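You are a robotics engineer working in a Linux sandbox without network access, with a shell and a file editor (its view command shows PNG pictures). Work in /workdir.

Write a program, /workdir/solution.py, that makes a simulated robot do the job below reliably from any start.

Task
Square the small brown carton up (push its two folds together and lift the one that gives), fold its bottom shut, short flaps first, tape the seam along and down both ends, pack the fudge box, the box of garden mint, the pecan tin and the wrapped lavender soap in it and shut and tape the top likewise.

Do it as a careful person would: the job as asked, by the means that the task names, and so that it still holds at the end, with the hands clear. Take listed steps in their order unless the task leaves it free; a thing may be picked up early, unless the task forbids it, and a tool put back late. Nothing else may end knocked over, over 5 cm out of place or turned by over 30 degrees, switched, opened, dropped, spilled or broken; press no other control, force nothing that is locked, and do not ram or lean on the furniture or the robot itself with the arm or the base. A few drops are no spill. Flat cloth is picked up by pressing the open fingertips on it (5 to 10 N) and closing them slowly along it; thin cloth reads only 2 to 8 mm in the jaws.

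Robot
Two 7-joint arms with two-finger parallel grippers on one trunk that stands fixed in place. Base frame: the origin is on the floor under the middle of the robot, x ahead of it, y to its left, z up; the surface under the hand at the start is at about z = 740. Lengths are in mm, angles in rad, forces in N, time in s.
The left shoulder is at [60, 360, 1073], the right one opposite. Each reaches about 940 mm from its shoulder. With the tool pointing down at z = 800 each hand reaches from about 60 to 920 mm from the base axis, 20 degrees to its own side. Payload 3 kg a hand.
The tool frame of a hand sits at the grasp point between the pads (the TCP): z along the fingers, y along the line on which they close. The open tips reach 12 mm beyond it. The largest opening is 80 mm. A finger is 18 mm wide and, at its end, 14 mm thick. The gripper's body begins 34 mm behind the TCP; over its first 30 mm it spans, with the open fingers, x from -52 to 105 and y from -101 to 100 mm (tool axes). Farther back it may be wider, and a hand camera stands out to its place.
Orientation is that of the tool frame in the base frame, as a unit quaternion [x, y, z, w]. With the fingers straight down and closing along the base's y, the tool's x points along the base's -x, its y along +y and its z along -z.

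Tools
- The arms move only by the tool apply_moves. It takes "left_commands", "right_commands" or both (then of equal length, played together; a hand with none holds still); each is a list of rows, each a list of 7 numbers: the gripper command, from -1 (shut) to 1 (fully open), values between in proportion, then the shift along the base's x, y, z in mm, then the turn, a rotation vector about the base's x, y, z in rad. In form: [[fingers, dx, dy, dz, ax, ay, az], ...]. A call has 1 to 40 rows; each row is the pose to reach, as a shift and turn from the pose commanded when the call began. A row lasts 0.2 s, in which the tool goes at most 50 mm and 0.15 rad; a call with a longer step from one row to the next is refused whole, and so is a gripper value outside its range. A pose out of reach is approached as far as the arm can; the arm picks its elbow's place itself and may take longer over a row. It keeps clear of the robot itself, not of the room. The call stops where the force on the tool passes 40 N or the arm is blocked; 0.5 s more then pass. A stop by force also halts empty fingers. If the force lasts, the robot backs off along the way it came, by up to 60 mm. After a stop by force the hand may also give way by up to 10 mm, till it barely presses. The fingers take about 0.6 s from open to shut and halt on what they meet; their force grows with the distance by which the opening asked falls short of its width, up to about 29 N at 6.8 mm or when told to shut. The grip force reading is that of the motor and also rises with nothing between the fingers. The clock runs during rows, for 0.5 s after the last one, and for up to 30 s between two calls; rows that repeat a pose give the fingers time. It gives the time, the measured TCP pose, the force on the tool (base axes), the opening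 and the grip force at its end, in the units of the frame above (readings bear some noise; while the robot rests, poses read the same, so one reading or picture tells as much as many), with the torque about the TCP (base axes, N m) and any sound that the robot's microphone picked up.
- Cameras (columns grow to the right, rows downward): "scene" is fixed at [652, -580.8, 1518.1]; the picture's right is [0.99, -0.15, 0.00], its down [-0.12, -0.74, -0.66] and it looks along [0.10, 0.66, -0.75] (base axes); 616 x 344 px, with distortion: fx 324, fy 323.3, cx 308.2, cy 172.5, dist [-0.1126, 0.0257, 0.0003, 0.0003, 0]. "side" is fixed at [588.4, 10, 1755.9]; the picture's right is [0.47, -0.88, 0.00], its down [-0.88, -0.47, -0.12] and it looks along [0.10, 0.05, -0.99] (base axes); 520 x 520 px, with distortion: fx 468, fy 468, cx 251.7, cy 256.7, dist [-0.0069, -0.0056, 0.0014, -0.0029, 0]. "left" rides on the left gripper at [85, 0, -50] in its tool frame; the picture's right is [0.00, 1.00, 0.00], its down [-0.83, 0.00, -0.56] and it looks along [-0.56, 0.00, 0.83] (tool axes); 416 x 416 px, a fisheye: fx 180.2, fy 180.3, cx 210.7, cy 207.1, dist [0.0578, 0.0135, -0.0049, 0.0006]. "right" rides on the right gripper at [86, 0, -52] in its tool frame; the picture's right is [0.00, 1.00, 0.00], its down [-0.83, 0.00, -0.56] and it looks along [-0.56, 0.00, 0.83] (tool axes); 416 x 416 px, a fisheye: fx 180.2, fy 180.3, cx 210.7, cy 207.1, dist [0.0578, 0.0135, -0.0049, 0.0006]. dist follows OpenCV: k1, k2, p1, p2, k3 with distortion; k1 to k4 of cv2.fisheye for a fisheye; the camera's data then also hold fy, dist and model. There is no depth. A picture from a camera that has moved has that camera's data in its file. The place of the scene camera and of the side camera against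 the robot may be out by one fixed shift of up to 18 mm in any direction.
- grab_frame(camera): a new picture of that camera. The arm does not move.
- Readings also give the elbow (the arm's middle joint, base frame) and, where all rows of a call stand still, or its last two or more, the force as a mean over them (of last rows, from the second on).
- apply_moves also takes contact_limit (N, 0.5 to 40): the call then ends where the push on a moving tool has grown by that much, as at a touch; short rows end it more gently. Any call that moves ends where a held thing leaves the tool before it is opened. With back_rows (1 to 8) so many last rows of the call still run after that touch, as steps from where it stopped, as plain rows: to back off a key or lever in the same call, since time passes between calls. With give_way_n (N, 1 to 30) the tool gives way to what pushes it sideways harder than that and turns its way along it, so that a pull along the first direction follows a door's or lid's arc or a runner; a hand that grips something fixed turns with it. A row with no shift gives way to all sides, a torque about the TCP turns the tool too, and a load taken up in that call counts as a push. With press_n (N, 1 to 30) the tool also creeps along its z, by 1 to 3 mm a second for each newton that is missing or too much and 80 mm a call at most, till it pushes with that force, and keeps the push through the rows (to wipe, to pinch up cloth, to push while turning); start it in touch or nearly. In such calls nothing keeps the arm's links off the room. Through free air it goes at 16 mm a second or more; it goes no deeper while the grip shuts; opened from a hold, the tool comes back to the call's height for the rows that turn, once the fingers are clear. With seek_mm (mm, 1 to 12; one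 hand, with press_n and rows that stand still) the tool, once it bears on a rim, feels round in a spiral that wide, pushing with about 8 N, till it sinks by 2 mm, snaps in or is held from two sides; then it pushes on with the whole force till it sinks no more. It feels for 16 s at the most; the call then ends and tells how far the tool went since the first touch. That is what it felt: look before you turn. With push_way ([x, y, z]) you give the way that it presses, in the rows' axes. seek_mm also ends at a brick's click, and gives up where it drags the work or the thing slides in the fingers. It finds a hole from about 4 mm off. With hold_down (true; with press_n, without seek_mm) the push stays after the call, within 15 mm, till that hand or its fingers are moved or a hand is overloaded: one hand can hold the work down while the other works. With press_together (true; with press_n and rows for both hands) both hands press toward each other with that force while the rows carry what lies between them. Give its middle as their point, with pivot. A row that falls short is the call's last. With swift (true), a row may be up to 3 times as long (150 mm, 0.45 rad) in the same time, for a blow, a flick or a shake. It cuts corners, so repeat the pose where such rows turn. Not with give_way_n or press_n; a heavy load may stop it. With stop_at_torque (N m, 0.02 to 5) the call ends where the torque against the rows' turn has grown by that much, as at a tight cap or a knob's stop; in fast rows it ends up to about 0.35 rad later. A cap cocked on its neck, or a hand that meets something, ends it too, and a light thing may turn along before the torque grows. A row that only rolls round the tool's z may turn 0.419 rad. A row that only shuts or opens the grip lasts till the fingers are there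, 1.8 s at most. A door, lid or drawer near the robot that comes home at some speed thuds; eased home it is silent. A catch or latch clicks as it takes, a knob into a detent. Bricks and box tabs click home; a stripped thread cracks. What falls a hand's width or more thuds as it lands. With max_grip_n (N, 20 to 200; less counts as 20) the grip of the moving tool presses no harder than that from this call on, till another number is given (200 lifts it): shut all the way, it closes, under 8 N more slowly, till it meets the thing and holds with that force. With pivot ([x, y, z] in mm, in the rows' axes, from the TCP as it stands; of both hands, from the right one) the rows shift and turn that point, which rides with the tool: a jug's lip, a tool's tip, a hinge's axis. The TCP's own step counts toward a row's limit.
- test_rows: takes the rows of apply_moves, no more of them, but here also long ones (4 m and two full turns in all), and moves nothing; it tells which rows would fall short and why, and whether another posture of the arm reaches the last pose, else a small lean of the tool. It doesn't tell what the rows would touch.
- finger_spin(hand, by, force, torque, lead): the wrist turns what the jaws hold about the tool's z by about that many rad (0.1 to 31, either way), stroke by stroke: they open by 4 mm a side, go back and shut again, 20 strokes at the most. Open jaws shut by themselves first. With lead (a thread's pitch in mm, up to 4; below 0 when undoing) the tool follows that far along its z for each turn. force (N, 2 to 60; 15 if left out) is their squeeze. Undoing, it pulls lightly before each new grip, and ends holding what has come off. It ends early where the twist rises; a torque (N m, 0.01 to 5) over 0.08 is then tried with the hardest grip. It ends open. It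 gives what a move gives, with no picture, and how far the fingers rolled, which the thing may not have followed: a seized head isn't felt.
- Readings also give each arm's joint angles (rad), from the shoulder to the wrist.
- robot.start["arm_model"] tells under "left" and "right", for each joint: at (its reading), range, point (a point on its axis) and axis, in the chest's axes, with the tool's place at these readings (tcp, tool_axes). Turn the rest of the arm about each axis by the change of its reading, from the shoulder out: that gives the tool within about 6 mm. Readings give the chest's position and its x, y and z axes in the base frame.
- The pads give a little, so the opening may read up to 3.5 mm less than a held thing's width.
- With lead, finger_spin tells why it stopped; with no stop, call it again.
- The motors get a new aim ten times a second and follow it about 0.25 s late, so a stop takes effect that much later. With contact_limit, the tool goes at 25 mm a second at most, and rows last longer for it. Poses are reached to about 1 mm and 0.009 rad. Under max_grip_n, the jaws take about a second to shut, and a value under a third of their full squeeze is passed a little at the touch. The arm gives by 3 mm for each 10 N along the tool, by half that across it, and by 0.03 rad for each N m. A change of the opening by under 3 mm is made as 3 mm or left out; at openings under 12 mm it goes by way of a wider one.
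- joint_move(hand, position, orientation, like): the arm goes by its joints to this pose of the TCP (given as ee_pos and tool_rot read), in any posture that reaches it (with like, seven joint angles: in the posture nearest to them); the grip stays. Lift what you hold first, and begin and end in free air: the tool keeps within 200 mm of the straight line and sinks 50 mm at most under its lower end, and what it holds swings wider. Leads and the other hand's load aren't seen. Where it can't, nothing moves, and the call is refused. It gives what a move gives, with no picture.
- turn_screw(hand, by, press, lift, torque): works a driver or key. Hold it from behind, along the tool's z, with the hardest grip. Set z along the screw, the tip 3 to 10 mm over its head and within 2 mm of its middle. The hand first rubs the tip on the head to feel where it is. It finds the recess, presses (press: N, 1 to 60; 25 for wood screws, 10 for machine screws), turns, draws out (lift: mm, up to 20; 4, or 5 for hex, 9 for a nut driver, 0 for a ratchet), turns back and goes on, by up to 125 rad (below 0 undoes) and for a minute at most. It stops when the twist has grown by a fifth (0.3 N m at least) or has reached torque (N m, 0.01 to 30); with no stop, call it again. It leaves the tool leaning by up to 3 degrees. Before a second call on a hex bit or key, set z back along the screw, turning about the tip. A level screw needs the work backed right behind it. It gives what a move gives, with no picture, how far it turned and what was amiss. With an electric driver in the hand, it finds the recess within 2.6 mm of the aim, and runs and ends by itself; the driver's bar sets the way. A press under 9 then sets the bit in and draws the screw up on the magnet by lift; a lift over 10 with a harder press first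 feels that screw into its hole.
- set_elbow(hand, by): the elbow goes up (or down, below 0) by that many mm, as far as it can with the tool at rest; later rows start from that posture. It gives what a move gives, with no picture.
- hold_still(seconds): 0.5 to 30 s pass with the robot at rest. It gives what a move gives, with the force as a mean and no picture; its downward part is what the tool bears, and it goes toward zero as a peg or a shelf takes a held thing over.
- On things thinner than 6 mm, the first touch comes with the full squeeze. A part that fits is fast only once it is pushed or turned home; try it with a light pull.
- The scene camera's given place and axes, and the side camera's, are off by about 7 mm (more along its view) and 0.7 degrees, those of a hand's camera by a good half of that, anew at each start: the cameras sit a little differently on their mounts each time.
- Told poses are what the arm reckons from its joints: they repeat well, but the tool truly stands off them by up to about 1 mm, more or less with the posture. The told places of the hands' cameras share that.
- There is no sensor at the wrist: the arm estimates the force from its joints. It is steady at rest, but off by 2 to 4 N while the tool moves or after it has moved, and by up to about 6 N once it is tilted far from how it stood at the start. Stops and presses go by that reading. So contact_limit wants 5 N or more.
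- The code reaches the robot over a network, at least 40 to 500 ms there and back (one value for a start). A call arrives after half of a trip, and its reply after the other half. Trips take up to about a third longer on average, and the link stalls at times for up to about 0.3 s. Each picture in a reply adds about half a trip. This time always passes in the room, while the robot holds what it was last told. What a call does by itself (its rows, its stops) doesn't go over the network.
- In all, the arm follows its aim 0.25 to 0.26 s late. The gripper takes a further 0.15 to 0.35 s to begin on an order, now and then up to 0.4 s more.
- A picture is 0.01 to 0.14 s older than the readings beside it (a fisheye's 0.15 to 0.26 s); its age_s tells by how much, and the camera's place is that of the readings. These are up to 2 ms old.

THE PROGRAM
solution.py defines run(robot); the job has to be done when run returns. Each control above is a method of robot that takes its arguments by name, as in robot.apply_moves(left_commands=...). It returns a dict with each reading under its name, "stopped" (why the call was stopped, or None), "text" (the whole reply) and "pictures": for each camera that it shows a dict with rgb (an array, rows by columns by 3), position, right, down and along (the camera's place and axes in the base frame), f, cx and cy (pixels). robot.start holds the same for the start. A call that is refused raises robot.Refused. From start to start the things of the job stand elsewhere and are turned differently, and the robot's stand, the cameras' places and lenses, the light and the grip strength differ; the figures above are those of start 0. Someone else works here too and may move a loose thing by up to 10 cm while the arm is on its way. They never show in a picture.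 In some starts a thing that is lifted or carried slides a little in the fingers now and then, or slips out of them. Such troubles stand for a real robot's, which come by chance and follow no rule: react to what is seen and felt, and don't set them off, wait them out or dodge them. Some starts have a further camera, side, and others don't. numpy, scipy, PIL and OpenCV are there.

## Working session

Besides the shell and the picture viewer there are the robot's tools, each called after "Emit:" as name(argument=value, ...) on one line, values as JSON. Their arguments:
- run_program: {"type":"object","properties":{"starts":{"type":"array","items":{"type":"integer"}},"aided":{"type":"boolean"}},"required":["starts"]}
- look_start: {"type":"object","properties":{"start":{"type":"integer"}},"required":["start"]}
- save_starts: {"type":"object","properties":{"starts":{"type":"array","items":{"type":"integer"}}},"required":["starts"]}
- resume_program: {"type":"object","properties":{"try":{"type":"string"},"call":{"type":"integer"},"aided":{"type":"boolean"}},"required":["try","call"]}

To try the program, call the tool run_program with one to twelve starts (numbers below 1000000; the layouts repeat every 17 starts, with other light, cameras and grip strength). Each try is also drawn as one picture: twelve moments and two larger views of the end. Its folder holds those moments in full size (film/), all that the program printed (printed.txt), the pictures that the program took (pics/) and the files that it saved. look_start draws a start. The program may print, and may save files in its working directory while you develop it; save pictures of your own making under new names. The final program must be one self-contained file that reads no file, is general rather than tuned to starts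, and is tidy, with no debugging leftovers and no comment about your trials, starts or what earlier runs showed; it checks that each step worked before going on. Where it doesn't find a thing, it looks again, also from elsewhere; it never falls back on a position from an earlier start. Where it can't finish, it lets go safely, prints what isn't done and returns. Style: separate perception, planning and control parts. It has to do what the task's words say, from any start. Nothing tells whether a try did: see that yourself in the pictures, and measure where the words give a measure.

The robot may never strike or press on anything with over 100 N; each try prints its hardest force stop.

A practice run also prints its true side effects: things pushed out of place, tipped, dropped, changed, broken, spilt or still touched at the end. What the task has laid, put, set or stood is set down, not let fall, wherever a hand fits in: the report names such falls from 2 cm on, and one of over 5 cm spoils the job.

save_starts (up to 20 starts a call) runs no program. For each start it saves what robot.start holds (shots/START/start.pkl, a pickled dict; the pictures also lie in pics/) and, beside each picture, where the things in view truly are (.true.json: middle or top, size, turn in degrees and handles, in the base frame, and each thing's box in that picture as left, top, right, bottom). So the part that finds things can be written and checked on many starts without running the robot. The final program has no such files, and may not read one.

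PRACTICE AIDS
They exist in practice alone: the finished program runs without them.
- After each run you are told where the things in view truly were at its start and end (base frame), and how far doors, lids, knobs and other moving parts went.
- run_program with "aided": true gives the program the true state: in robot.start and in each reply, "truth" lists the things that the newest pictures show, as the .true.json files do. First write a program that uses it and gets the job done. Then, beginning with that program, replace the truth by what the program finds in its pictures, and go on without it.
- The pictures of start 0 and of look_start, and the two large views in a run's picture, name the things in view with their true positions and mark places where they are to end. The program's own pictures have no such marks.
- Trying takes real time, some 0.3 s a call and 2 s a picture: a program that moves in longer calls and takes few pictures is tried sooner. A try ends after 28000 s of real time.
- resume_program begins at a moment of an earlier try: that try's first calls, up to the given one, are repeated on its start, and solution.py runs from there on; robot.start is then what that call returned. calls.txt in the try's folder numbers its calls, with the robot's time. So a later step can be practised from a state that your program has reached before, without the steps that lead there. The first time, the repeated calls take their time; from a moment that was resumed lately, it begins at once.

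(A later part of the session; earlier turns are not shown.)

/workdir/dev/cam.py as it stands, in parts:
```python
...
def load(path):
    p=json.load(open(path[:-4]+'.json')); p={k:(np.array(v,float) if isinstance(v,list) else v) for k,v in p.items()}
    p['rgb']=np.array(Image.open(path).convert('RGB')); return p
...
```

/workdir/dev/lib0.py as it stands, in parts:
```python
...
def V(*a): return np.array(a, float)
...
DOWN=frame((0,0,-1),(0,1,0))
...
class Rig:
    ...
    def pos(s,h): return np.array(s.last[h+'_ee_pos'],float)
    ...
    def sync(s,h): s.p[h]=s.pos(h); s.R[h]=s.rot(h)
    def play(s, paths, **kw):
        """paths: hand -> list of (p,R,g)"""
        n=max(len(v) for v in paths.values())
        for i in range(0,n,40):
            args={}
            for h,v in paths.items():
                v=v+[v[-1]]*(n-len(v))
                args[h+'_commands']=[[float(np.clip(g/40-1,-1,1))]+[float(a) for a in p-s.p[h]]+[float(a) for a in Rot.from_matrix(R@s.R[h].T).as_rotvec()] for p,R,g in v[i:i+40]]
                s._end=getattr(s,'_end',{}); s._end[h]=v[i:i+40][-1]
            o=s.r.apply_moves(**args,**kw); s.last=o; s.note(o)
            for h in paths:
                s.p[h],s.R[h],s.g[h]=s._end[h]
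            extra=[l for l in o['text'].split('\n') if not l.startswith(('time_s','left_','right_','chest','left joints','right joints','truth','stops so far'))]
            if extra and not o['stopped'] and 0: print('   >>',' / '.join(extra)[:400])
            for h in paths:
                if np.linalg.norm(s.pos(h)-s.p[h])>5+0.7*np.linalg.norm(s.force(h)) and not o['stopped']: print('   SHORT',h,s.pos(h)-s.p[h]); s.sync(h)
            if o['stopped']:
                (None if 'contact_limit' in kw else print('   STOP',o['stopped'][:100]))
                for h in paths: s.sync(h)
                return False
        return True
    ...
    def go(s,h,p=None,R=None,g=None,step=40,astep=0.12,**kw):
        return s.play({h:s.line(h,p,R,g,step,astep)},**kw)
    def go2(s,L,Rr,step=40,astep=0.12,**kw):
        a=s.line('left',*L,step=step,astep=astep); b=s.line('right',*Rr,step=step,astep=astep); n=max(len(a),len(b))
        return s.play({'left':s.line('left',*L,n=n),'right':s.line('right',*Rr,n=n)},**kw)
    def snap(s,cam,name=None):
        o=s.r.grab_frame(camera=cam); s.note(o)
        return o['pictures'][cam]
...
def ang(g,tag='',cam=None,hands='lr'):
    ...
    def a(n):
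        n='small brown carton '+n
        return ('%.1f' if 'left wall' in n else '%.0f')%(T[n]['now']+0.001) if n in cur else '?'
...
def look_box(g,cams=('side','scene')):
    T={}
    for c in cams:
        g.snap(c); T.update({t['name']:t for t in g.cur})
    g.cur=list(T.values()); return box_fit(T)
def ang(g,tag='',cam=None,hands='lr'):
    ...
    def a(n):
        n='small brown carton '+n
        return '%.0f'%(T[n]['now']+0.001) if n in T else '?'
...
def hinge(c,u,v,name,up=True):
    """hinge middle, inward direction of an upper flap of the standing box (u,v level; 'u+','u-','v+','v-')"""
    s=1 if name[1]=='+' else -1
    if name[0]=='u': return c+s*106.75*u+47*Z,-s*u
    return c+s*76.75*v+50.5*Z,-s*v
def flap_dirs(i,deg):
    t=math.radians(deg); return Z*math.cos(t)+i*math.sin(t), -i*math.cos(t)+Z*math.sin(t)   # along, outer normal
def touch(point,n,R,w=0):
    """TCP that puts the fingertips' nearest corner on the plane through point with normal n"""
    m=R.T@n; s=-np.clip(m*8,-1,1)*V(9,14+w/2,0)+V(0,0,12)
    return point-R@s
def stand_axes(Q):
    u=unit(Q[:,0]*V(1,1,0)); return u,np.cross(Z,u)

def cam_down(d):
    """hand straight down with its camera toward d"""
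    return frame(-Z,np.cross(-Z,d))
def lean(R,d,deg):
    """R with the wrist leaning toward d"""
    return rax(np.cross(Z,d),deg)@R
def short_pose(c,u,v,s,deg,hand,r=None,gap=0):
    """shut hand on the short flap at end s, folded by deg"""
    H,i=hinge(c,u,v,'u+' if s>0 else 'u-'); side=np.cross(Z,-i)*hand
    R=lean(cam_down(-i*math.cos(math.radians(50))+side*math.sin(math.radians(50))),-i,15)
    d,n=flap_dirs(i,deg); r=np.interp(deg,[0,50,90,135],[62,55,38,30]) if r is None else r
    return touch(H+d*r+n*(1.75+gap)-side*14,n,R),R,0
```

View /workdir/v/a.png

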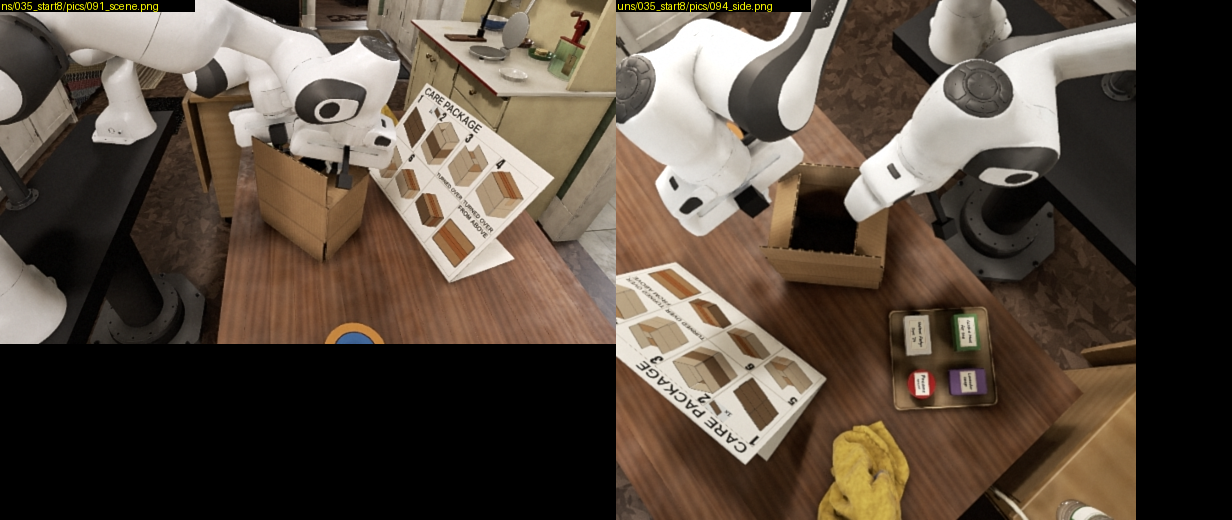

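```bash
cd /workdir; cat >> dev/lib0.py <<'EOF'
def long_pose(c,u,v,s,deg,r=None,gap=0,w=50):
    H,i=hinge(c,u,v,'v+' if s>0 else 'v-'); R=lean(cam_down(-i),-i,25)
    d,n=flap_dirs(i,deg); r=np.interp(deg,[0,50,90],[64,56,40]) if r is None else r
    return touch(H+d*r+n*(1.75+gap),n,R,w),R,w
def both(g,q,**kw): return g.play({'left':[x[0] for x in q],'right':[x[1] for x in q]},**kw)
def up(q,h): return [(p+Z*h,R,w) for p,R,w in q]
EOF
cat > dev/e9.py <<'EOF'
def run(robot):
    g=Rig(robot); c,Q,th=look_box(g); u,v=stand_axes(Q)
    P=lambda deg,**k:(long_pose(c,u,v,1,deg,**k),long_pose(c,u,v,-1,deg,**k))
    g.go('left',g.p['left']+V(0,100,60)); g.go('right',g.p['right']+V(0,-100,60))
    g.go2(*up(P(0,gap=25),90)); g.go2(*P(0,gap=15)); ang(g,'ready','side')
    for a0,a1 in ((0,5),(5,10),(10,15),(15,20),(20,30),(30,50),(50,70),(70,90)):
        if not both(g,[P(a) for a in np.linspace(a0,a1,4)]): break
        ang(g,a1)
    g.snap('scene'); both(g,[P(a,r=45,gap=3) for a in np.linspace(a1,a1*.35,8)]); g.go2(*up(P(a1*.35,r=45,gap=3),90)); ang(g,'rest','side',hands='')
EOF
cat dev/lib0.py dev/e9.py > solution.py
```

```text
(no output)
```

Emit:
resume_program(try="035_start8", call=73, aided=true)

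```text
start 8: the program crashed; ended at 128 s after 8 calls; force stops 0; side effects: none; picture: runs/036_start8/film.png
truly, at the start (base frame, mm): small brown carton middle [624.0, -102.0, 742.0], turned -88.0 degrees; fudge box middle [643.0, 136.0, 760.0], turned 53.0 degrees; small brown carton inside top [579.0, -103.0, 818.0], turned -88.0 degrees; box of garden mint middle [564.0, 197.0, 764.0], turned 53.0 degrees; pecan tin middle [702.0, 213.0, 763.0], turned 53.0 degrees; wrapped lavender soap middle [626.0, 271.0, 757.0], turned 53.0 degrees; small brown carton front bottom flap middle [535.0, -104.0, 742.0], turned to 0.0 degrees (shut 90.0, open 0.0); small brown carton left bottom flap middle [538.0, -74.0, 748.0], turned to 0.0 degrees (shut 90.0, open 0.0); small brown carton back bottom flap middle [539.0, -254.0, 751.0], turned to 0.0 degrees (shut 90.0, open 0.0); wooden gift tray middle [631.0, 202.0, 745.0], turned 53.0 degrees; small brown carton left wall middle [623.0, -71.0, 748.0], turned to 2.0 degrees (shut 90.0, open 0.0); small brown carton back wall middle [628.0, -251.0, 751.0], turned to 178.0 degrees (shut 90.0, open 0.0); small brown carton right bottom flap middle [543.0, -284.0, 744.0], turned to -0.0 degrees (shut 90.0, open 0.0); small brown carton right wall middle [628.0, -282.0, 744.0], turned to 2.0 degrees (shut 90.0, open 0.0); small brown carton left top flap middle [708.0, -69.0, 748.0], turned to 0.0 degrees (shut 90.0, open 0.0); small brown carton front top flap middle [712.0, -99.0, 742.0], turned to 0.0 degrees (shut 90.0, open 0.0)
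truly, at the end (base frame, mm): small brown carton middle [601.0, -175.0, 866.0], turned -45.0 degrees; fudge box middle [643.0, 136.0, 760.0], turned 53.0 degrees; small brown carton inside top [655.0, -121.0, 911.0], turned -45.0 degrees; box of garden mint middle [564.0, 197.0, 764.0], turned 53.0 degrees; pecan tin middle [702.0, 213.0, 763.0], turned 53.0 degrees; wrapped lavender soap middle [626.0, 271.0, 757.0], turned 53.0 degrees; small brown carton front bottom flap middle [600.0, -176.0, 955.0], turned to -1.5 degrees (shut 90.0, open 0.0); small brown carton back bottom flap middle [710.0, -66.0, 955.0], turned to -1.4 degrees (shut 90.0, open 0.0); small brown carton right bottom flap middle [712.0, -179.0, 942.0], turned to 41.8 degrees (shut 90.0, open 0.0); small brown carton left bottom flap middle [598.0, -63.0, 942.0], turned to 41.4 degrees (shut 90.0, open 0.0); small brown carton back wall middle [710.0, -67.0, 866.0], turned to 89.9 degrees (shut 90.0, open 0.0); small brown carton right wall middle [730.0, -197.0, 866.0], turned to 90.1 degrees (shut 90.0, open 0.0); small brown carton left wall middle [580.0, -45.0, 866.0], turned to 90.1 degrees (shut 90.0, open 0.0); small brown carton front top flap middle [601.0, -175.0, 778.0], turned to 0.7 degrees (shut 90.0, open 0.0); small brown carton back top flap middle [709.0, -67.0, 778.0], turned to 1.1 degrees (shut 90.0, open 0.0); small brown carton right top flap middle [730.0, -197.0, 782.0], turned to -0.0 degrees (shut 90.0, open 0.0)
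truly, parts that move: small brown carton front bottom flap turns from 90 (shut) to 0 (open) degrees: 0 at the start, -1.5 to 0.1 on the way, -1.5 at the end; small brown carton left bottom flap turns from 90 (shut) to 0 (open) degrees: 0 at the start, 0 to 82.6 on the way, 41.4 at the end; small brown carton back bottom flap turns from 90 (shut) to 0 (open) degrees: 0 at the start, -2.3 to 0.9 on the way, -1.4 at the end; small brown carton left wall turns from 90 (shut) to 0 (open) degrees: 2 at the start, 2 to 92.5 on the way, 90.1 at the end; small brown carton back wall turns from 90 (shut) to 0 (open) degrees: 178 at the start, 87.5 to 178 on the way, 89.9 at the end; small brown carton right bottom flap turns from 90 (shut) to 0 (open) degrees: -0 at the start, -0 to 82.9 on the way, 41.8 at the end; small brown carton right wall turns from 90 (shut) to 0 (open) degrees: 2 at the start, 2 to 92.5 on the way, 90.1 at the end; small brown carton left top flap turns from 90 (shut) to 0 (open) degrees: 0 at the start, 0 to 0 on the way, 0 at the end
   SHORT left [-24.   11.9   3.4]
   SHORT left [-13.1  13.4  61.3]
   SHORT right [-2.2 -2.3 29.5]
[ready] W90.1 B 41,42,-1,-1 T ?,0,1,1 c[655,-121,866] u-45/0 v-90 |l [718,-33,1049] F[0,-1,1] |r [577,-198,1017] F[0,0,0]
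Traceback (most recent call last):
  File "solution.py", line 285, in run
    if not both(g,[P(a) for a in np.linspace(a0,a1,4)]): break
           ~~~~^^^^^^^^^^^^^^^^^^^^^^^^^^^^^^^^^^^^^^^^
  File "solution.py", line 277, in both
    def both(g,q,**kw): return g.play({'left':[x[0] for x in q],'right':[x[1] for x in q]},**kw)
                               ~~~~~~^^^^^^^^^^^^^^^^^^^^^^^^^^^^^^^^^^^^^^^^^^^^^^^^^^^^^^^^^^^
  File "solution.py", line 46, in play
    o=s.r.apply_moves(**args,**kw); s.last=o; s.note(o)
Refused: row 1 steps farther than a row can; nothing moved
```

```bash
cd /workdir; cat dev/lay.py; python3 - <<'EOF'
import json,glob
for S in range(17):
    T={}
    for f in glob.glob('shots/%d/pics/*.true.json'%S):
        for t in json.load(open(f))['things']: T[t['name']]=t
    c=T.get('small brown carton'); tr=T.get('wooden gift tray'); gn=T.get('blue tape gun')
    f=lambda t:'%4d %4d %4d'%(t['centre'][0],t['centre'][1],t['yaw']) if t else '   ?'
    print(S,'carton',f(c),'| tray',f(tr),'| gun',f(gn),'side' if glob.glob('shots/%d/pics/*side.png'%S) else '',[k for k in T if 'carton' not in k and k not in('wooden gift tray','blue tape gun','fudge box','box of garden mint','pecan tin','wrapped lavender soap')])
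EOF
```

```text
import json,glob,sys,numpy as np,cv2
sys.path.insert(0,'dev'); from cam import *
ims=[]
for s in range(17):
    T={}
    for f in glob.glob(f'shots/{s}/pics/*.true.json'):
        for t in json.load(open(f))['things']: T[t['name']]=t
    def f(n):
        t=T.get(n); return '(%4d,%4d)%4d'%(*t['centre'][:2],t['yaw']) if t else '-'*15
    print(s,'carton',f('small brown carton'),'tray',f('wooden gift tray'),'gun',f('blue tape gun'),'leaf',f('carton leaflet'),len(glob.glob(f'shots/{s}/pics/*side.png')))
    c=glob.glob(f'shots/{s}/pics/*side.png') or glob.glob(f'shots/{s}/pics/*scene.png')
    im=ortho(load(c[0]),np.array([0,0,740.]),np.array([0,-1.,0]),np.array([1.,0,0]),(-520,720),(380,1120),4).copy()
    for x in (500,600,700,800,900): cv2.line(im,(0,(1120-x)//4),(8,(1120-x)//4),(255,255,0),1)
    cv2.line(im,(130,175),(130,185),(255,255,0),1); cv2.putText(im,str(s),(2,12),0,0.45,(0,255,255),1); ims.append(im)
ims+= [ims[0]*0]*3
Image.fromarray(np.vstack([np.hstack(ims[i:i+5]) for i in range(0,20,5)])).save('v/a.png')
0 carton    ? | tray  693  263  180 | gun  783 -437   -3 side ['lid']
1 carton  771 -168  -99 | tray  783  137  -87 | gun    ? side ['lid', 'water bottle']
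2 carton  640  -72  -86 | tray  592  190   70 | gun    ? side ['lid']
3 carton  635  -11  -65 | tray  667  263  -78 | gun    ? side ['lid', 'water bottle']
4 carton  592  -70  -62 | tray  682  192  -81 | gun    ? side ['lid']
5 carton  612   -3  -59 | tray  645  310  138 | gun    ? side ['lid', 'water bottle']
6 carton  620  -41 -105 | tray  590  254  -97 | gun  651 -460   19 side ['lid', 'water bottle']
7 carton  591  -99  -65 | tray  665  207  -68 | gun    ? side []
8 carton  624 -102  -88 | tray  631  202   53 | gun    ? side []
9 carton  686  -49 -103 | tray  656  255  157 | gun    ? side ['water bottle']
10 carton  616 -111  -98 | tray  625  195  115 | gun  684 -480   -1 side []
11 carton  706 -170  -70 | tray  686  154   79 | gun    ? side ['lid', 'water bottle', 'fish oil capsule']
12 carton  733 -117  -74 | tray  749  153 -117 | gun    ? side ['fish oil capsule', 'pill dish']
13 carton    ? | tray  625  161  -10 | gun    ? side ['water bottle']
14 carton  649  -68  -99 | tray  575  180    6 | gun    ? side ['lid', 'water bottle']
15 carton  586  -53  -67 | tray  638  242   23 | gun  688 -417   -1 side []
16 carton  607  -87   -6 | tray  629  202   46 | gun    ? side ['lid', 'water bottle']
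```

```bash
cd /workdir; python3 dev/lay.py >/dev/null; python3 - <<'EOF'
from PIL import Image
im=Image.open('/workdir/v/a.png'); print(im.size)
EOF
```

```text
(1550, 740)
```

View /workdir/v/a.png

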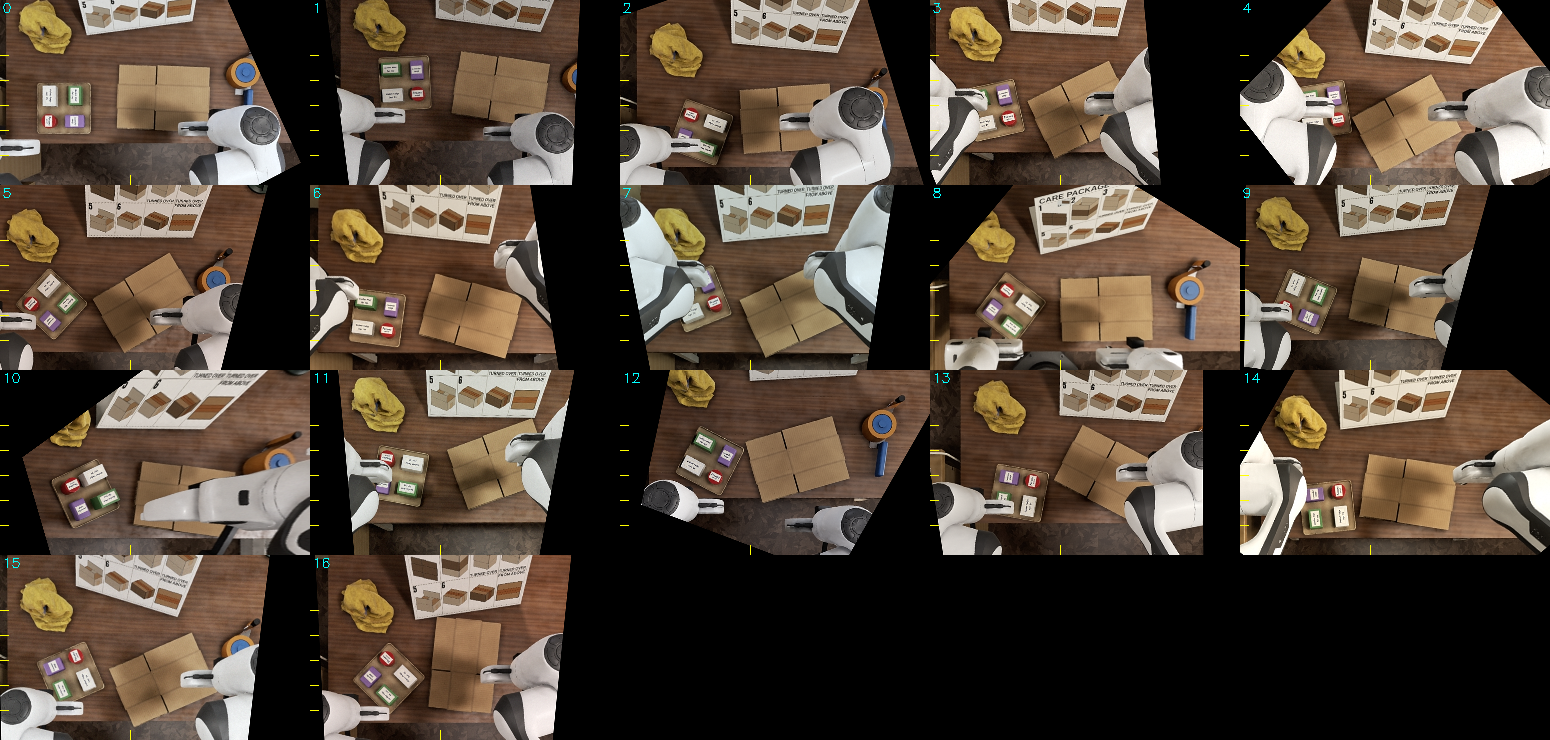

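```bash
cd /workdir; python3 - <<'EOF'
s=open('dev/lib0.py').read()
s=s.replace("print('   SHORT',h,s.pos(h)-s.p[h]); s.sync(h)","print('   SHORT',h,s.pos(h)-s.p[h],' / '.join(extra)[:200]); s.sync(h)")
s+='''
def edge_fold(g,h,H,i,R,w,top=90,dbg=True,sink=3):
    """press on a flap's edge and draw it inward"""
    def at(a,sink=sink):
        d,n=flap_dirs(i,a); r=np.interp(a,[0,45,90],[75,75,60])
        tipc=H+d*r+n*1.75*min(1,a/20)-Z*sink
        return tipc+i*np.interp(a,[0,45],[-2,-5])*(-1)*0-12*R[:,2],R,w
    g.go(h,at(0,-60)[0],R,w); g.go(h,*at(0,-4)); g.go(h,*at(0),step=4); ang(g,'on',hands=h[0])
    A=[0,5,10,15,20,30,45,60,75,90]; A=[a for a in A if a<=top]
    for a0,a1 in zip(A,A[1:]):
        if not g.play({h:[at(a) for a in np.linspace(a0,a1,4)[1:]]}): break
        ang(g,a1,hands=h[0])
    g.play({h:[at(a,-3) for a in np.linspace(a1,a1*.4,6)]}); g.go(h,g.p[h]+Z*70)
'''
open('dev/lib0.py','w').write(s)
EOF
cat > dev/e9.py <<'EOF'
def run(robot):
    g=Rig(robot); c,Q,th=look_box(g); u,v=stand_axes(Q)
    g.go('left',V(480,330,1100),DOWN); g.go('right',g.p['right']+V(0,-50,60))
    for name in ('v-','v+'):
        H,i=hinge(c,u,v,name); edge_fold(g,'right',H,i,cam_down(-v),50); ang(g,'rest','side',hands='')
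EOF
cat dev/lib0.py dev/e9.py > solution.py
```

```text
(no output)
```

Emit:
resume_program(try="035_start8", call=73, aided=true)

```text
start 8: the program ran to its end; ended at 158 s after 31 calls; force stops 1, the hardest at 43 N; side effects: none; picture: runs/037_start8/film.png
truly, at the start (base frame, mm): small brown carton middle [624.0, -102.0, 742.0], turned -88.0 degrees; fudge box middle [643.0, 136.0, 760.0], turned 53.0 degrees; small brown carton inside top [579.0, -103.0, 818.0], turned -88.0 degrees; box of garden mint middle [564.0, 197.0, 764.0], turned 53.0 degrees; pecan tin middle [702.0, 213.0, 763.0], turned 53.0 degrees; wrapped lavender soap middle [626.0, 271.0, 757.0], turned 53.0 degrees; small brown carton front bottom flap middle [535.0, -104.0, 742.0], turned to 0.0 degrees (shut 90.0, open 0.0); small brown carton left bottom flap middle [538.0, -74.0, 748.0], turned to 0.0 degrees (shut 90.0, open 0.0); small brown carton back bottom flap middle [539.0, -254.0, 751.0], turned to 0.0 degrees (shut 90.0, open 0.0); wooden gift tray middle [631.0, 202.0, 745.0], turned 53.0 degrees; small brown carton left wall middle [623.0, -71.0, 748.0], turned to 2.0 degrees (shut 90.0, open 0.0); small brown carton back wall middle [628.0, -251.0, 751.0], turned to 178.0 degrees (shut 90.0, open 0.0); small brown carton right bottom flap middle [543.0, -284.0, 744.0], turned to -0.0 degrees (shut 90.0, open 0.0); small brown carton right wall middle [628.0, -282.0, 744.0], turned to 2.0 degrees (shut 90.0, open 0.0); small brown carton left top flap middle [708.0, -69.0, 748.0], turned to 0.0 degrees (shut 90.0, open 0.0); small brown carton front top flap middle [712.0, -99.0, 742.0], turned to 0.0 degrees (shut 90.0, open 0.0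)
truly, at the end (base frame, mm): small brown carton middle [635.0, -137.0, 866.0], turned -46.0 degrees; fudge box middle [643.0, 136.0, 760.0], turned 53.0 degrees; small brown carton inside top [690.0, -84.0, 911.0], turned -46.0 degrees; box of garden mint middle [564.0, 197.0, 764.0], turned 53.0 degrees; pecan tin middle [702.0, 213.0, 763.0], turned 53.0 degrees; wrapped lavender soap middle [626.0, 271.0, 757.0], turned 53.0 degrees; small brown carton front bottom flap middle [634.0, -138.0, 955.0], turned to -1.2 degrees (shut 90.0, open 0.0); small brown carton back bottom flap middle [752.0, -37.0, 955.0], turned to -1.4 degrees (shut 90.0, open 0.0); small brown carton left bottom flap middle [635.0, -30.0, 941.0], turned to 41.4 degrees (shut 90.0, open 0.0); small brown carton right bottom flap middle [751.0, -145.0, 941.0], turned to 41.8 degrees (shut 90.0, open 0.0); small brown carton back wall middle [752.0, -38.0, 866.0], turned to 93.8 degrees (shut 90.0, open 0.0); small brown carton left wall middle [619.0, -11.0, 866.0], turned to 86.2 degrees (shut 90.0, open 0.0); small brown carton right wall middle [768.0, -164.0, 866.0], turned to 86.2 degrees (shut 90.0, open 0.0); small brown carton front top flap middle [632.0, -141.0, 778.0], turned to -6.8 degrees (shut 90.0, open 0.0); small brown carton back top flap middle [748.0, -41.0, 778.0], turned to 7.2 degrees (shut 90.0, open 0.0); small brown carton left top flap middle [619.0, -11.0, 781.0], turned to 0.1 degrees (shut 90.0, open 0.0)
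truly, parts that move: small brown carton front bottom flap turns from 90 (shut) to 0 (open) degrees: 0 at the start, -3.7 to 3.4 on the way, -1.2 at the end; small brown carton left bottom flap turns from 90 (shut) to 0 (open) degrees: 0 at the start, 0 to 46.7 on the way, 41.4 at the end; small brown carton back bottom flap turns from 90 (shut) to 0 (open) degrees: 0 at the start, -1.4 to 0 on the way, -1.4 at the end; small brown carton left wall turns from 90 (shut) to 0 (open) degrees: 2 at the start, 2 to 90.1 on the way, 86.2 at the end; small brown carton back wall turns from 90 (shut) to 0 (open) degrees: 178 at the start, 89.9 to 178 on the way, 93.8 at the end; small brown carton right bottom flap turns from 90 (shut) to 0 (open) degrees: -0 at the start, -0 to 46.5 on the way, 41.8 at the end; small brown carton right wall turns from 90 (shut) to 0 (open) degrees: 2 at the start, 2 to 90.1 on the way, 86.2 at the end; small brown carton left top flap turns from 90 (shut) to 0 (open) degrees: 0 at the start, -0.1 to 0.1 on the way, 0.1 at the end
[on] W90.1 B 41,42,-1,-1 T 0,0,1,? c[655,-121,866] u-45/-0 v-90 |r [602,-174,1005] F[0,-1,7]
[5] W90.1 B 41,42,3,-1 T 0,0,0,? c[656,-120,866] u-45/0 v-90 |r [606,-170,1005] F[-1,-2,6]
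[10] W90.1 B 41,42,3,-1 T 0,0,-4,? c[659,-117,866] u-45/0 v-90 |r [610,-166,1004] F[-3,-3,10]
[15] W89.9 B 41,42,3,-1 T 0,0,-7,? c[663,-113,866] u-45/0 v-90 |r [614,-163,1004] F[-4,-3,12]
[20] W89.9 B 41,42,3,-1 T 0,0,-8,? c[667,-110,866] u-45/-0 v-90 |r [618,-159,1004] F[-4,-2,13]
[30] W89.9 B 41,42,3,-1 T 0,0,-15,? c[676,-101,863] u-45/-0 v-90 |r [628,-150,1002] F[-4,-4,19]
   STOP stopped in row 3 (right hand): the force on the tool passed its limit at 43 N (the readings are from
[rest] W86.8 B 41,42,-1,-1 T 0,0,-6,? c[693,-89,866] u-46/-0 v-90
[on] W86.8 B 41,42,-1,-1 T 0,0,?,7 c[693,-89,866] u-46/-0 v-90 |r [709,-67,996] F[-2,0,-1]
[5] W86.8 B 41,42,-1,-1 T 0,?,-6,7 c[693,-89,866] u-46/-0 v-90 |r [704,-72,996] F[0,0,0]
[10] W86.8 B 41,42,-1,-1 T 0,?,-6,7 c[693,-89,866] u-46/-0 v-90 |r [701,-76,995] F[0,0,0]
[15] W86.8 B 41,42,-1,-1 T 0,?,-6,7 c[693,-89,866] u-46/-0 v-90 |r [696,-80,994] F[0,1,0]
[20] W86.8 B 41,42,-1,-1 T 0,?,-6,7 c[693,-89,866] u-46/-0 v-90 |r [692,-84,992] F[1,1,0]
[30] W86.8 B 41,42,-1,-1 T 0,?,-6,7 c[693,-89,866] u-46/-0 v-90 |r [684,-93,986] F[0,0,0]
[45] W86.8 B 41,42,-1,-1 T 0,?,-6,7 c[693,-89,866] u-46/-0 v-90 |r [672,-104,976] F[0,0,-1]
[60] W86.8 B 41,42,-1,-1 T 0,?,-6,7 c[693,-89,866] u-46/-0 v-90 |r [666,-109,958] F[-1,-1,0]
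[75] W86.8 B 41,42,-1,-1 T 0,?,-6,7 c[693,-89,866] u-46/-0 v-90 |r [665,-111,940] F[0,0,0]
[90] W86.2 B 47,47,-1,-1 T 0,?,-8,9 c[695,-86,866] u-46/-0 v-90 |r [668,-109,931] F[0,0,13]
[rest] W86.2 B 41,42,-1,-1 T 0,?,-7,7 c[693,-88,866] u-46/-0 v-90
```

```bash
cd /workdir; cat > dev/e9.py <<'EOF'
def run(robot):
    g=Rig(robot); c,Q,th=look_box(g); u,v=stand_axes(Q)
    P=lambda deg,**k:(short_pose(c,u,v,-1,deg,-1,**k),short_pose(c,u,v,1,deg,-1,**k))
    g.go2(*up(P(40,r=38,gap=5),60)); rest=40
    for top,wait in ((120,0),(140,0),(140,15),(155,0)):
        r=30 if top<150 else 34
        g.go2(*P(rest,r=34,gap=5))
        ok=both(g,[P(a,r=r) for a in np.linspace(rest,top,14)]); wait and robot.hold_still(seconds=wait); ang(g,top)
        if not ok: break
        both(g,[P(a,r=r,gap=2) for a in np.linspace(top,60,8)]); g.go2(*up(P(60,r=r),50)); ang(g,'rest','side',hands=''); rest=60
EOF
cat dev/lib0.py dev/e9.py > solution.py
```

```text
(no output)
```

Emit:
resume_program(try="035_start8", call=73, aided=true)

```text
start 8: the program ran to its end; ended at 170 s after 24 calls; force stops 0; side effects: none; picture: runs/038_start8/film.png
truly, at the start (base frame, mm): small brown carton middle [624.0, -102.0, 742.0], turned -88.0 degrees; fudge box middle [643.0, 136.0, 760.0], turned 53.0 degrees; small brown carton inside top [579.0, -103.0, 818.0], turned -88.0 degrees; box of garden mint middle [564.0, 197.0, 764.0], turned 53.0 degrees; pecan tin middle [702.0, 213.0, 763.0], turned 53.0 degrees; wrapped lavender soap middle [626.0, 271.0, 757.0], turned 53.0 degrees; small brown carton front bottom flap middle [535.0, -104.0, 742.0], turned to 0.0 degrees (shut 90.0, open 0.0); small brown carton left bottom flap middle [538.0, -74.0, 748.0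], turned to 0.0 degrees (shut 90.0, open 0.0); small brown carton back bottom flap middle [539.0, -254.0, 751.0], turned to 0.0 degrees (shut 90.0, open 0.0); wooden gift tray middle [631.0, 202.0, 745.0], turned 53.0 degrees; small brown carton left wall middle [623.0, -71.0, 748.0], turned to 2.0 degrees (shut 90.0, open 0.0); small brown carton back wall middle [628.0, -251.0, 751.0], turned to 178.0 degrees (shut 90.0, open 0.0); small brown carton right bottom flap middle [543.0, -284.0, 744.0], turned to -0.0 degrees (shut 90.0, open 0.0); small brown carton right wall middle [628.0, -282.0, 744.0], turned to 2.0 degrees (shut 90.0, open 0.0); small brown carton left top flap middle [708.0, -69.0, 748.0], turned to 0.0 degrees (shut 90.0, open 0.0); small brown carton front top flap middle [712.0, -99.0, 742.0], turned to 0.0 degrees (shut 90.0, open 0.0)
truly, at the end (base frame, mm): small brown carton middle [605.0, -179.0, 866.0], turned -43.0 degrees; fudge box middle [643.0, 136.0, 760.0], turned 53.0 degrees; small brown carton inside top [657.0, -122.0, 911.0], turned -43.0 degrees; box of garden mint middle [564.0, 197.0, 764.0], turned 53.0 degrees; pecan tin middle [702.0, 213.0, 763.0], turned 53.0 degrees; wrapped lavender soap middle [626.0, 271.0, 757.0], turned 53.0 degrees; small brown carton right bottom flap middle [711.0, -170.0, 911.0], turned to 93.5 degrees (shut 90.0, open 0.0); small brown carton left bottom flap middle [608.0, -79.0, 912.0], turned to 91.9 degrees (shut 90.0, open 0.0); small brown carton back bottom flap middle [715.0, -70.0, 955.0], turned to -1.4 degrees (shut 90.0, open 0.0); small brown carton left wall middle [581.0, -52.0, 866.0], turned to 87.4 degrees (shut 90.0, open 0.0); small brown carton front bottom flap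 middle [605.0, -180.0, 955.0], turned to -1.4 degrees (shut 90.0, open 0.0); small brown carton right wall middle [738.0, -197.0, 866.0], turned to 87.4 degrees (shut 90.0, open 0.0); small brown carton back wall middle [714.0, -70.0, 866.0], turned to 92.6 degrees (shut 90.0, open 0.0); small brown carton right top flap middle [738.0, -197.0, 782.0], turned to -0.0 degrees (shut 90.0, open 0.0); small brown carton left top flap middle [581.0, -52.0, 782.0], turned to 0.0 degrees (shut 90.0, open 0.0); small brown carton back top flap middle [714.0, -71.0, 778.0], turned to 0.8 degrees (shut 90.0, open 0.0)
truly, parts that move: small brown carton front bottom flap turns from 90 (shut) to 0 (open) degrees: 0 at the start, -1.5 to 0 on the way, -1.4 at the end; small brown carton left bottom flap turns from 90 (shut) to 0 (open) degrees: 0 at the start, 0 to 151.9 on the way, 91.9 at the end; small brown carton back bottom flap turns from 90 (shut) to 0 (open) degrees: 0 at the start, -1.5 to 0 on the way, -1.4 at the end; small brown carton left wall turns from 90 (shut) to 0 (open) degrees: 2 at the start, 2 to 92.4 on the way, 87.4 at the end; small brown carton back wall turns from 90 (shut) to 0 (open) degrees: 178 at the start, 87.6 to 178 on the way, 92.6 at the end; small brown carton right bottom flap turns from 90 (shut) to 0 (open) degrees: -0 at the start, -0 to 147.8 on the way, 93.5 at the end; small brown carton right wall turns from 90 (shut) to 0 (open) degrees: 2 at the start, 2 to 92.4 on the way, 87.4 at the end; small brown carton left top flap turns from 90 (shut) to 0 (open) degrees: 0 at the start, 0 to 0 on the way, 0 at the end
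[120] W92.4 B 112,107,-1,-1 T 0,0,?,1 c[659,-124,866] u-44/-0 v-90 |l [600,-82,920] F[-1,3,10] |r [712,-161,920] F[2,-3,7]
[rest] W91.1 B 57,55,-1,-1 T 0,0,?,1 c[659,-125,866] u-44/0 v-90
[140] W91.3 B 132,128,-1,-1 T 0,0,?,1 c[657,-122,866] u-43/0 v-90 |l [597,-79,911] F[3,-1,6] |r [715,-163,910] F[-1,1,6]
[rest] W90.2 B 69,67,-1,-1 T 0,0,?,1 c[657,-124,866] u-43/-0 v-90
[140] W89.4 B 131,133,-1,-1 T 0,0,1,? c[655,-120,866] u-42/-0 v-90 |l [597,-79,909] F[3,-2,4] |r [715,-162,909] F[-1,0,4]
[rest] W89.1 B 78,81,-1,-1 T 0,0,1,? c[654,-120,866] u-42/0 v-90
[155] W88.2 B 152,148,-1,-1 T 0,0,?,1 c[659,-124,868] u-42/1 v-89 |l [593,-76,904] F[4,-4,9] |r [718,-167,898] F[-2,1,2]
[rest] W87.4 B 92,94,-1,-1 T 0,0,?,1 c[660,-124,866] u-43/-0 v-90
```

```bash
cd /workdir; sed -n '85,98p' runs/038_start8/calls.txt | tr '\n' ';'; cat > dev/e9.py <<'EOF'
def run(robot):
    g=Rig(robot); c,Q,th=look_box(g); u,v=stand_axes(Q); ang(g,'start',hands='')
    g.go2((g.p['left']+Z*60,),(g.p['right']+Z*60,)); g.go('left',V(480,330,1100),DOWN)
    for name in ('v-','v+'):
        c,Q,th=look_box(g); u,v=stand_axes(Q)
        H,i=hinge(c,u,v,name); edge_fold(g,'right',H,i,cam_down(-v),50); ang(g,'rest','side',hands='')
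EOF
cat dev/lib0.py dev/e9.py > solution.py
```

```text
85 138.0 s apply_moves;86 138.1 s grab_frame;87 139.2 s apply_moves;88 142.6 s apply_moves;89 158.2 s hold_still;90 160.4 s apply_moves;91 161.5 s apply_moves;92 161.6 s grab_frame;93 162.6 s apply_moves;94 166.1 s apply_moves;95 168.5 s apply_moves;96 169.5 s apply_moves;97 169.6 s grab_frame;
```

Emit:
resume_program(try="038_start8", call=91, aided=true)

```text
start 8: the program ran to its end; ended at 198 s after 34 calls; force stops 4, the hardest at 67 N; side effects: none; picture: runs/039_start8/film.png
truly, at the start (base frame, mm): small brown carton middle [624.0, -102.0, 742.0], turned -88.0 degrees; fudge box middle [643.0, 136.0, 760.0], turned 53.0 degrees; small brown carton inside top [579.0, -103.0, 818.0], turned -88.0 degrees; box of garden mint middle [564.0, 197.0, 764.0], turned 53.0 degrees; pecan tin middle [702.0, 213.0, 763.0], turned 53.0 degrees; wrapped lavender soap middle [626.0, 271.0, 757.0], turned 53.0 degrees; small brown carton front bottom flap middle [535.0, -104.0, 742.0], turned to 0.0 degrees (shut 90.0, open 0.0); small brown carton left bottom flap middle [538.0, -74.0, 748.0], turned to 0.0 degrees (shut 90.0, open 0.0); small brown carton back bottom flap middle [539.0, -254.0, 751.0], turned to 0.0 degrees (shut 90.0, open 0.0); wooden gift tray middle [631.0, 202.0, 745.0], turned 53.0 degrees; small brown carton left wall middle [623.0, -71.0, 748.0], turned to 2.0 degrees (shut 90.0, open 0.0); small brown carton back wall middle [628.0, -251.0, 751.0], turned to 178.0 degrees (shut 90.0, open 0.0); small brown carton right bottom flap middle [543.0, -284.0, 744.0], turned to -0.0 degrees (shut 90.0, open 0.0); small brown carton right wall middle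 [628.0, -282.0, 744.0], turned to 2.0 degrees (shut 90.0, open 0.0); small brown carton left top flap middle [708.0, -69.0, 748.0], turned to 0.0 degrees (shut 90.0, open 0.0); small brown carton front top flap middle [712.0, -99.0, 742.0], turned to 0.0 degrees (shut 90.0, open 0.0)
truly, at the end (base frame, mm): small brown carton middle [608.0, -171.0, 866.0], turned -43.0 degrees; fudge box middle [643.0, 136.0, 760.0], turned 53.0 degrees; small brown carton inside top [661.0, -116.0, 911.0], turned -43.0 degrees; box of garden mint middle [564.0, 197.0, 764.0], turned 53.0 degrees; pecan tin middle [702.0, 213.0, 763.0], turned 53.0 degrees; wrapped lavender soap middle [626.0, 271.0, 757.0], turned 53.0 degrees; small brown carton back bottom flap middle [715.0, -65.0, 955.0], turned to 4.0 degrees (shut 90.0, open 0.0); small brown carton left bottom flap middle [611.0, -70.0, 921.0], turned to 78.3 degrees (shut 90.0, open 0.0); small brown carton right bottom flap middle [714.0, -164.0, 919.0], turned to 81.0 degrees (shut 90.0, open 0.0); small brown carton front bottom flap middle [610.0, -169.0, 955.0], turned to 4.1 degrees (shut 90.0, open 0.0); small brown carton back wall middle [717.0, -63.0, 866.0], turned to 91.9 degrees (shut 90.0, open 0.0); small brown carton right wall middle [740.0, -190.0, 866.0], turned to 88.1 degrees (shut 90.0, open 0.0); small brown carton left wall middle [585.0, -44.0, 866.0], turned to 88.1 degrees (shut 90.0, open 0.0); small brown carton back top flap middle [717.0, -63.0, 778.0], turned to 0.6 degrees (shut 90.0, open 0.0); lid middle [650.0, 560.0, 1010.0], turned 90.0 degrees; small brown carton right top flap middle [740.0, -190.0, 782.0], turned to 0.0 degrees (shut 90.0, open 0.0)
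truly, parts that move: small brown carton front bottom flap turns from 90 (shut) to 0 (open) degrees: 0 at the start, -1.5 to 17.4 on the way, 4.1 at the end; small brown carton left bottom flap turns from 90 (shut) to 0 (open) degrees: 0 at the start, 0 to 132.4 on the way, 78.3 at the end; small brown carton back bottom flap turns from 90 (shut) to 0 (open) degrees: 0 at the start, -1.5 to 16.3 on the way, 4 at the end; small brown carton left wall turns from 90 (shut) to 0 (open) degrees: 2 at the start, 2 to 92.4 on the way, 88.1 at the end; small brown carton back wall turns from 90 (shut) to 0 (open) degrees: 178 at the start, 87.6 to 178 on the way, 91.9 at the end; small brown carton right bottom flap turns from 90 (shut) to 0 (open) degrees: -0 at the start, -0 to 134 on the way, 81 at the end; small brown carton right wall turns from 90 (shut) to 0 (open) degrees: 2 at the start, 2 to 92.4 on the way, 88.1 at the end; small brown carton left top flap turns from 90 (shut) to 0 (open) degrees: 0 at the start, -0.1 to 0 on the way, -0 at the end
[start] W89.1 B 78,81,-1,-1 T 0,0,1,? c[654,-120,866] u-42/0 v-90
[on] W88.8 B 78,81,-1,-1 T 0,0,1,? c[654,-121,866] u-42/0 v-90 |r [603,-177,1005] F[1,1,5]
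[5] W88.8 B 78,81,3,-1 T 0,0,0,? c[655,-120,866] u-42/0 v-90 |r [607,-173,1005] F[-1,-1,5]
[10] W88.8 B 78,81,6,-1 T 0,0,-0,? c[656,-119,866] u-42/0 v-90 |r [611,-169,1004] F[-2,-1,5]
[15] W89.0 B 78,81,9,-1 T 0,0,-2,? c[657,-118,866] u-42/-0 v-90 |r [615,-165,1004] F[-2,-2,8]
[20] W89.5 B 78,81,12,-1 T 0,0,-3,? c[659,-116,866] u-42/-0 v-90 |r [620,-161,1003] F[0,-4,10]
[30] W90.2 B 79,81,16,-1 T 0,0,-8,? c[663,-111,866] u-43/-0 v-90 |r [628,-152,1001] F[-1,-4,15]
[45] W90.3 B 79,81,17,-1 T ?,0,-18,20 c[672,-101,863] u-43/0 v-90 |r [639,-140,998] F[-7,-5,30]
   STOP stopped in row 3 (right hand): the force on the tool passed its limit at 51 N (the readings are from
   STOP stopped in row 2 (right hand): the force on the tool passed its limit at 62 N (the readings are from
[rest] W89.4 B 78,81,4,-1 T ?,0,-9,? c[695,-82,866] u-43/-0 v-90
[on] W88.1 B 78,81,4,-1 T 0,0,?,6 c[694,-80,866] u-43/-0 v-90 |r [747,-26,1004] F[0,0,2]
[5] W88.1 B 78,81,4,2 T 0,0,?,5 c[693,-82,866] u-43/0 v-90 |r [742,-30,1004] F[0,1,0]
[10] W88.1 B 78,81,4,5 T 0,0,?,4 c[691,-83,866] u-43/-0 v-90 |r [739,-34,1004] F[2,1,1]
[15] W88.3 B 78,81,4,7 T 0,0,?,3 c[689,-86,866] u-42/-0 v-90 |r [735,-39,1004] F[2,1,4]
[20] W88.6 B 78,81,4,9 T 0,0,?,3 c[688,-87,866] u-43/-0 v-90 |r [730,-42,1003] F[3,2,6]
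[30] W89.5 B 78,81,4,16 T 0,0,?,1 c[686,-90,866] u-43/-0 v-90 |r [723,-50,1002] F[2,2,11]
[45] W89.5 B 78,82,4,16 T 0,0,?,-10 c[677,-100,866] u-43/-0 v-90 |r [713,-61,1000] F[-1,3,27]
   STOP stopped in row 3 (right hand): the force on the tool passed its limit at 48 N (the readings are from
   STOP stopped in row 3 (right hand): the force on the tool passed its limit at 67 N (the readings are from
[rest] W88.1 B 78,81,4,4 T 0,0,?,1 c[663,-117,866] u-43/0 v-90
```

```bash
cd /workdir; cat > dev/e9.py <<'EOF'
def run(robot):
    g=Rig(robot); c,Q,th=look_box(g); u,v=stand_axes(Q)
    P=lambda a,b,**k:(short_pose(c,u,v,-1,a,-1,**k),short_pose(c,u,v,1,b,-1,**k))
    g.go2(*up(P(40,40,r=38,gap=5),60)); rest=40
    for ta,tb,wait in ((120,135,10),(120,135,20),(120,135,30),(120,135,60),(170,175,0)):
        r=30 if ta<150 else 40
        g.go2(*P(rest,rest,r=34,gap=5))
        ok=both(g,[P(a,b,r=r) for a,b in zip(np.linspace(rest,ta,10),np.linspace(rest,tb,10))],**({'contact_limit':20} if ta>150 else {}))
        t0=time.time()
        for k in range(0,wait,30): robot.hold_still(seconds=min(30,wait))
        ang(g,'%d s'%wait)
        both(g,[P(a,b,r=r,gap=2) for a,b in zip(np.linspace(ta,60,5),np.linspace(tb,60,5))]); g.go2(*up(P(60,60,r=r),20)); ang(g,'rest',hands=''); rest=60
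    g.go2(*up(P(60,60,r=r),90)); ang(g,'rest','side',hands='')
EOF
cat dev/lib0.py dev/e9.py > solution.py
```

```text
(no output)
```

Emit:
resume_program(try="035_start8", call=73, aided=true)

```text
start 8: the program ran to its end; ended at 280 s after 30 calls; force stops 0; side effects: none; picture: runs/040_start8/film.png
truly, at the start (base frame, mm): small brown carton middle [624.0, -102.0, 742.0], turned -88.0 degrees; fudge box middle [643.0, 136.0, 760.0], turned 53.0 degrees; small brown carton inside top [579.0, -103.0, 818.0], turned -88.0 degrees; box of garden mint middle [564.0, 197.0, 764.0], turned 53.0 degrees; pecan tin middle [702.0, 213.0, 763.0], turned 53.0 degrees; wrapped lavender soap middle [626.0, 271.0, 757.0], turned 53.0 degrees; small brown carton front bottom flap middle [535.0, -104.0, 742.0], turned to 0.0 degrees (shut 90.0, open 0.0); small brown carton left bottom flap middle [538.0, -74.0, 748.0], turned to 0.0 degrees (shut 90.0, open 0.0); small brown carton back bottom flap middle [539.0, -254.0, 751.0], turned to 0.0 degrees (shut 90.0, open 0.0); wooden gift tray middle [631.0, 202.0, 745.0], turned 53.0 degrees; small brown carton left wall middle [623.0, -71.0, 748.0], turned to 2.0 degrees (shut 90.0, open 0.0); small brown carton back wall middle [628.0, -251.0, 751.0], turned to 178.0 degrees (shut 90.0, open 0.0); small brown carton right bottom flap middle [543.0, -284.0, 744.0], turned to -0.0 degrees (shut 90.0, open 0.0); small brown carton right wall middle [628.0, -282.0, 744.0], turned to 2.0 degrees (shut 90.0, open 0.0); small brown carton left top flap middle [708.0, -69.0, 748.0], turned to 0.0 degrees (shut 90.0, open 0.0); small brown carton front top flap middle [712.0, -99.0, 742.0],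 turned to 0.0 degrees (shut 90.0, open 0.0)
truly, at the end (base frame, mm): small brown carton middle [604.0, -177.0, 866.0], turned -43.0 degrees; fudge box middle [643.0, 136.0, 760.0], turned 53.0 degrees; small brown carton inside top [656.0, -121.0, 911.0], turned -43.0 degrees; box of garden mint middle [564.0, 197.0, 764.0], turned 53.0 degrees; pecan tin middle [702.0, 213.0, 763.0], turned 53.0 degrees; wrapped lavender soap middle [626.0, 271.0, 757.0], turned 53.0 degrees; small brown carton left bottom flap middle [607.0, -77.0, 912.0], turned to 92.3 degrees (shut 90.0, open 0.0); small brown carton right bottom flap middle [710.0, -169.0, 910.0], turned to 94.3 degrees (shut 90.0, open 0.0); small brown carton back bottom flap middle [714.0, -68.0, 955.0], turned to -1.4 degrees (shut 90.0, open 0.0); small brown carton front bottom flap middle [603.0, -178.0, 955.0], turned to -1.4 degrees (shut 90.0, open 0.0); small brown carton left wall middle [580.0, -50.0, 866.0], turned to 87.4 degrees (shut 90.0, open 0.0); small brown carton right wall middle [737.0, -196.0, 866.0], turned to 87.4 degrees (shut 90.0, open 0.0); small brown carton back wall middle [713.0, -69.0, 866.0], turned to 92.6 degrees (shut 90.0, open 0.0); small brown carton left top flap middle [581.0, -50.0, 782.0], turned to 0.0 degrees (shut 90.0, open 0.0); small brown carton right top flap middle [737.0, -196.0, 782.0], turned to -0.0 degrees (shut 90.0, open 0.0); small brown carton front top flap middle [604.0, -177.0, 778.0], turned to 0.0 degrees (shut 90.0, open 0.0)
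truly, parts that move: small brown carton front bottom flap turns from 90 (shut) to 0 (open) degrees: 0 at the start, -1.5 to 0 on the way, -1.4 at the end; small brown carton left bottom flap turns from 90 (shut) to 0 (open) degrees: 0 at the start, 0 to 148.3 on the way, 92.3 at the end; small brown carton back bottom flap turns from 90 (shut) to 0 (open) degrees: 0 at the start, -1.5 to 0 on the way, -1.4 at the end; small brown carton left wall turns from 90 (shut) to 0 (open) degrees: 2 at the start, 2 to 92.4 on the way, 87.4 at the end; small brown carton back wall turns from 90 (shut) to 0 (open) degrees: 178 at the start, 87.6 to 178 on the way, 92.6 at the end; small brown carton right bottom flap turns from 90 (shut) to 0 (open) degrees: -0 at the start, -0 to 148.3 on the way, 94.3 at the end; small brown carton right wall turns from 90 (shut) to 0 (open) degrees: 2 at the start, 2 to 92.4 on the way, 87.4 at the end; small brown carton left top flap turns from 90 (shut) to 0 (open) degrees: 0 at the start, 0 to 0 on the way, 0 at the end
[10 s] W92.4 B 110,127,-1,-1 T 0,0,?,1 c[655,-120,866] u-44/-0 v-90 |l [601,-82,919] F[3,2,8] |r [715,-164,914] F[0,-2,8]
[rest] W91.0 B 67,77,-1,-1 T 0,0,1,? c[654,-120,866] u-44/0 v-90
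[20 s] W90.2 B 117,118,-1,-1 T 0,0,?,1 c[668,-129,866] u-43/-0 v-90 |l [601,-83,922] F[1,1,11] |r [714,-162,909] F[-2,0,1]
[rest] W88.0 B 71,77,-1,-1 T 0,0,?,0 c[669,-130,866] u-43/-0 v-90
[30 s] W89.4 B 117,121,-1,-1 T 0,0,?,1 c[665,-127,866] u-42/-0 v-90 |l [601,-84,921] F[2,0,6] |r [714,-162,908] F[-2,2,2]
[rest] W88.9 B 71,77,-1,-1 T 0,0,?,1 c[665,-127,866] u-42/0 v-90
[60 s] W89.1 B 117,120,-1,-1 T 0,0,?,1 c[665,-127,866] u-41/-0 v-90 |l [600,-84,920] F[-1,0,8] |r [713,-162,909] F[-1,2,2]
[rest] W88.6 B 71,77,-1,-1 T 0,0,?,1 c[664,-128,866] u-41/0 v-90
[0 s] W85.2 B 148,148,-1,-1 T 0,0,?,1 c[663,-125,868] u-42/1 v-89 |l [597,-79,905] F[3,-1,3] |r [718,-167,891] F[-1,1,0]
[rest] W87.4 B 92,94,-1,-1 T 0,0,?,1 c[659,-123,866] u-43/0 v-90
[rest] W87.4 B 92,94,-1,-1 T 0,0,0,? c[659,-123,866] u-43/0 v-90
```

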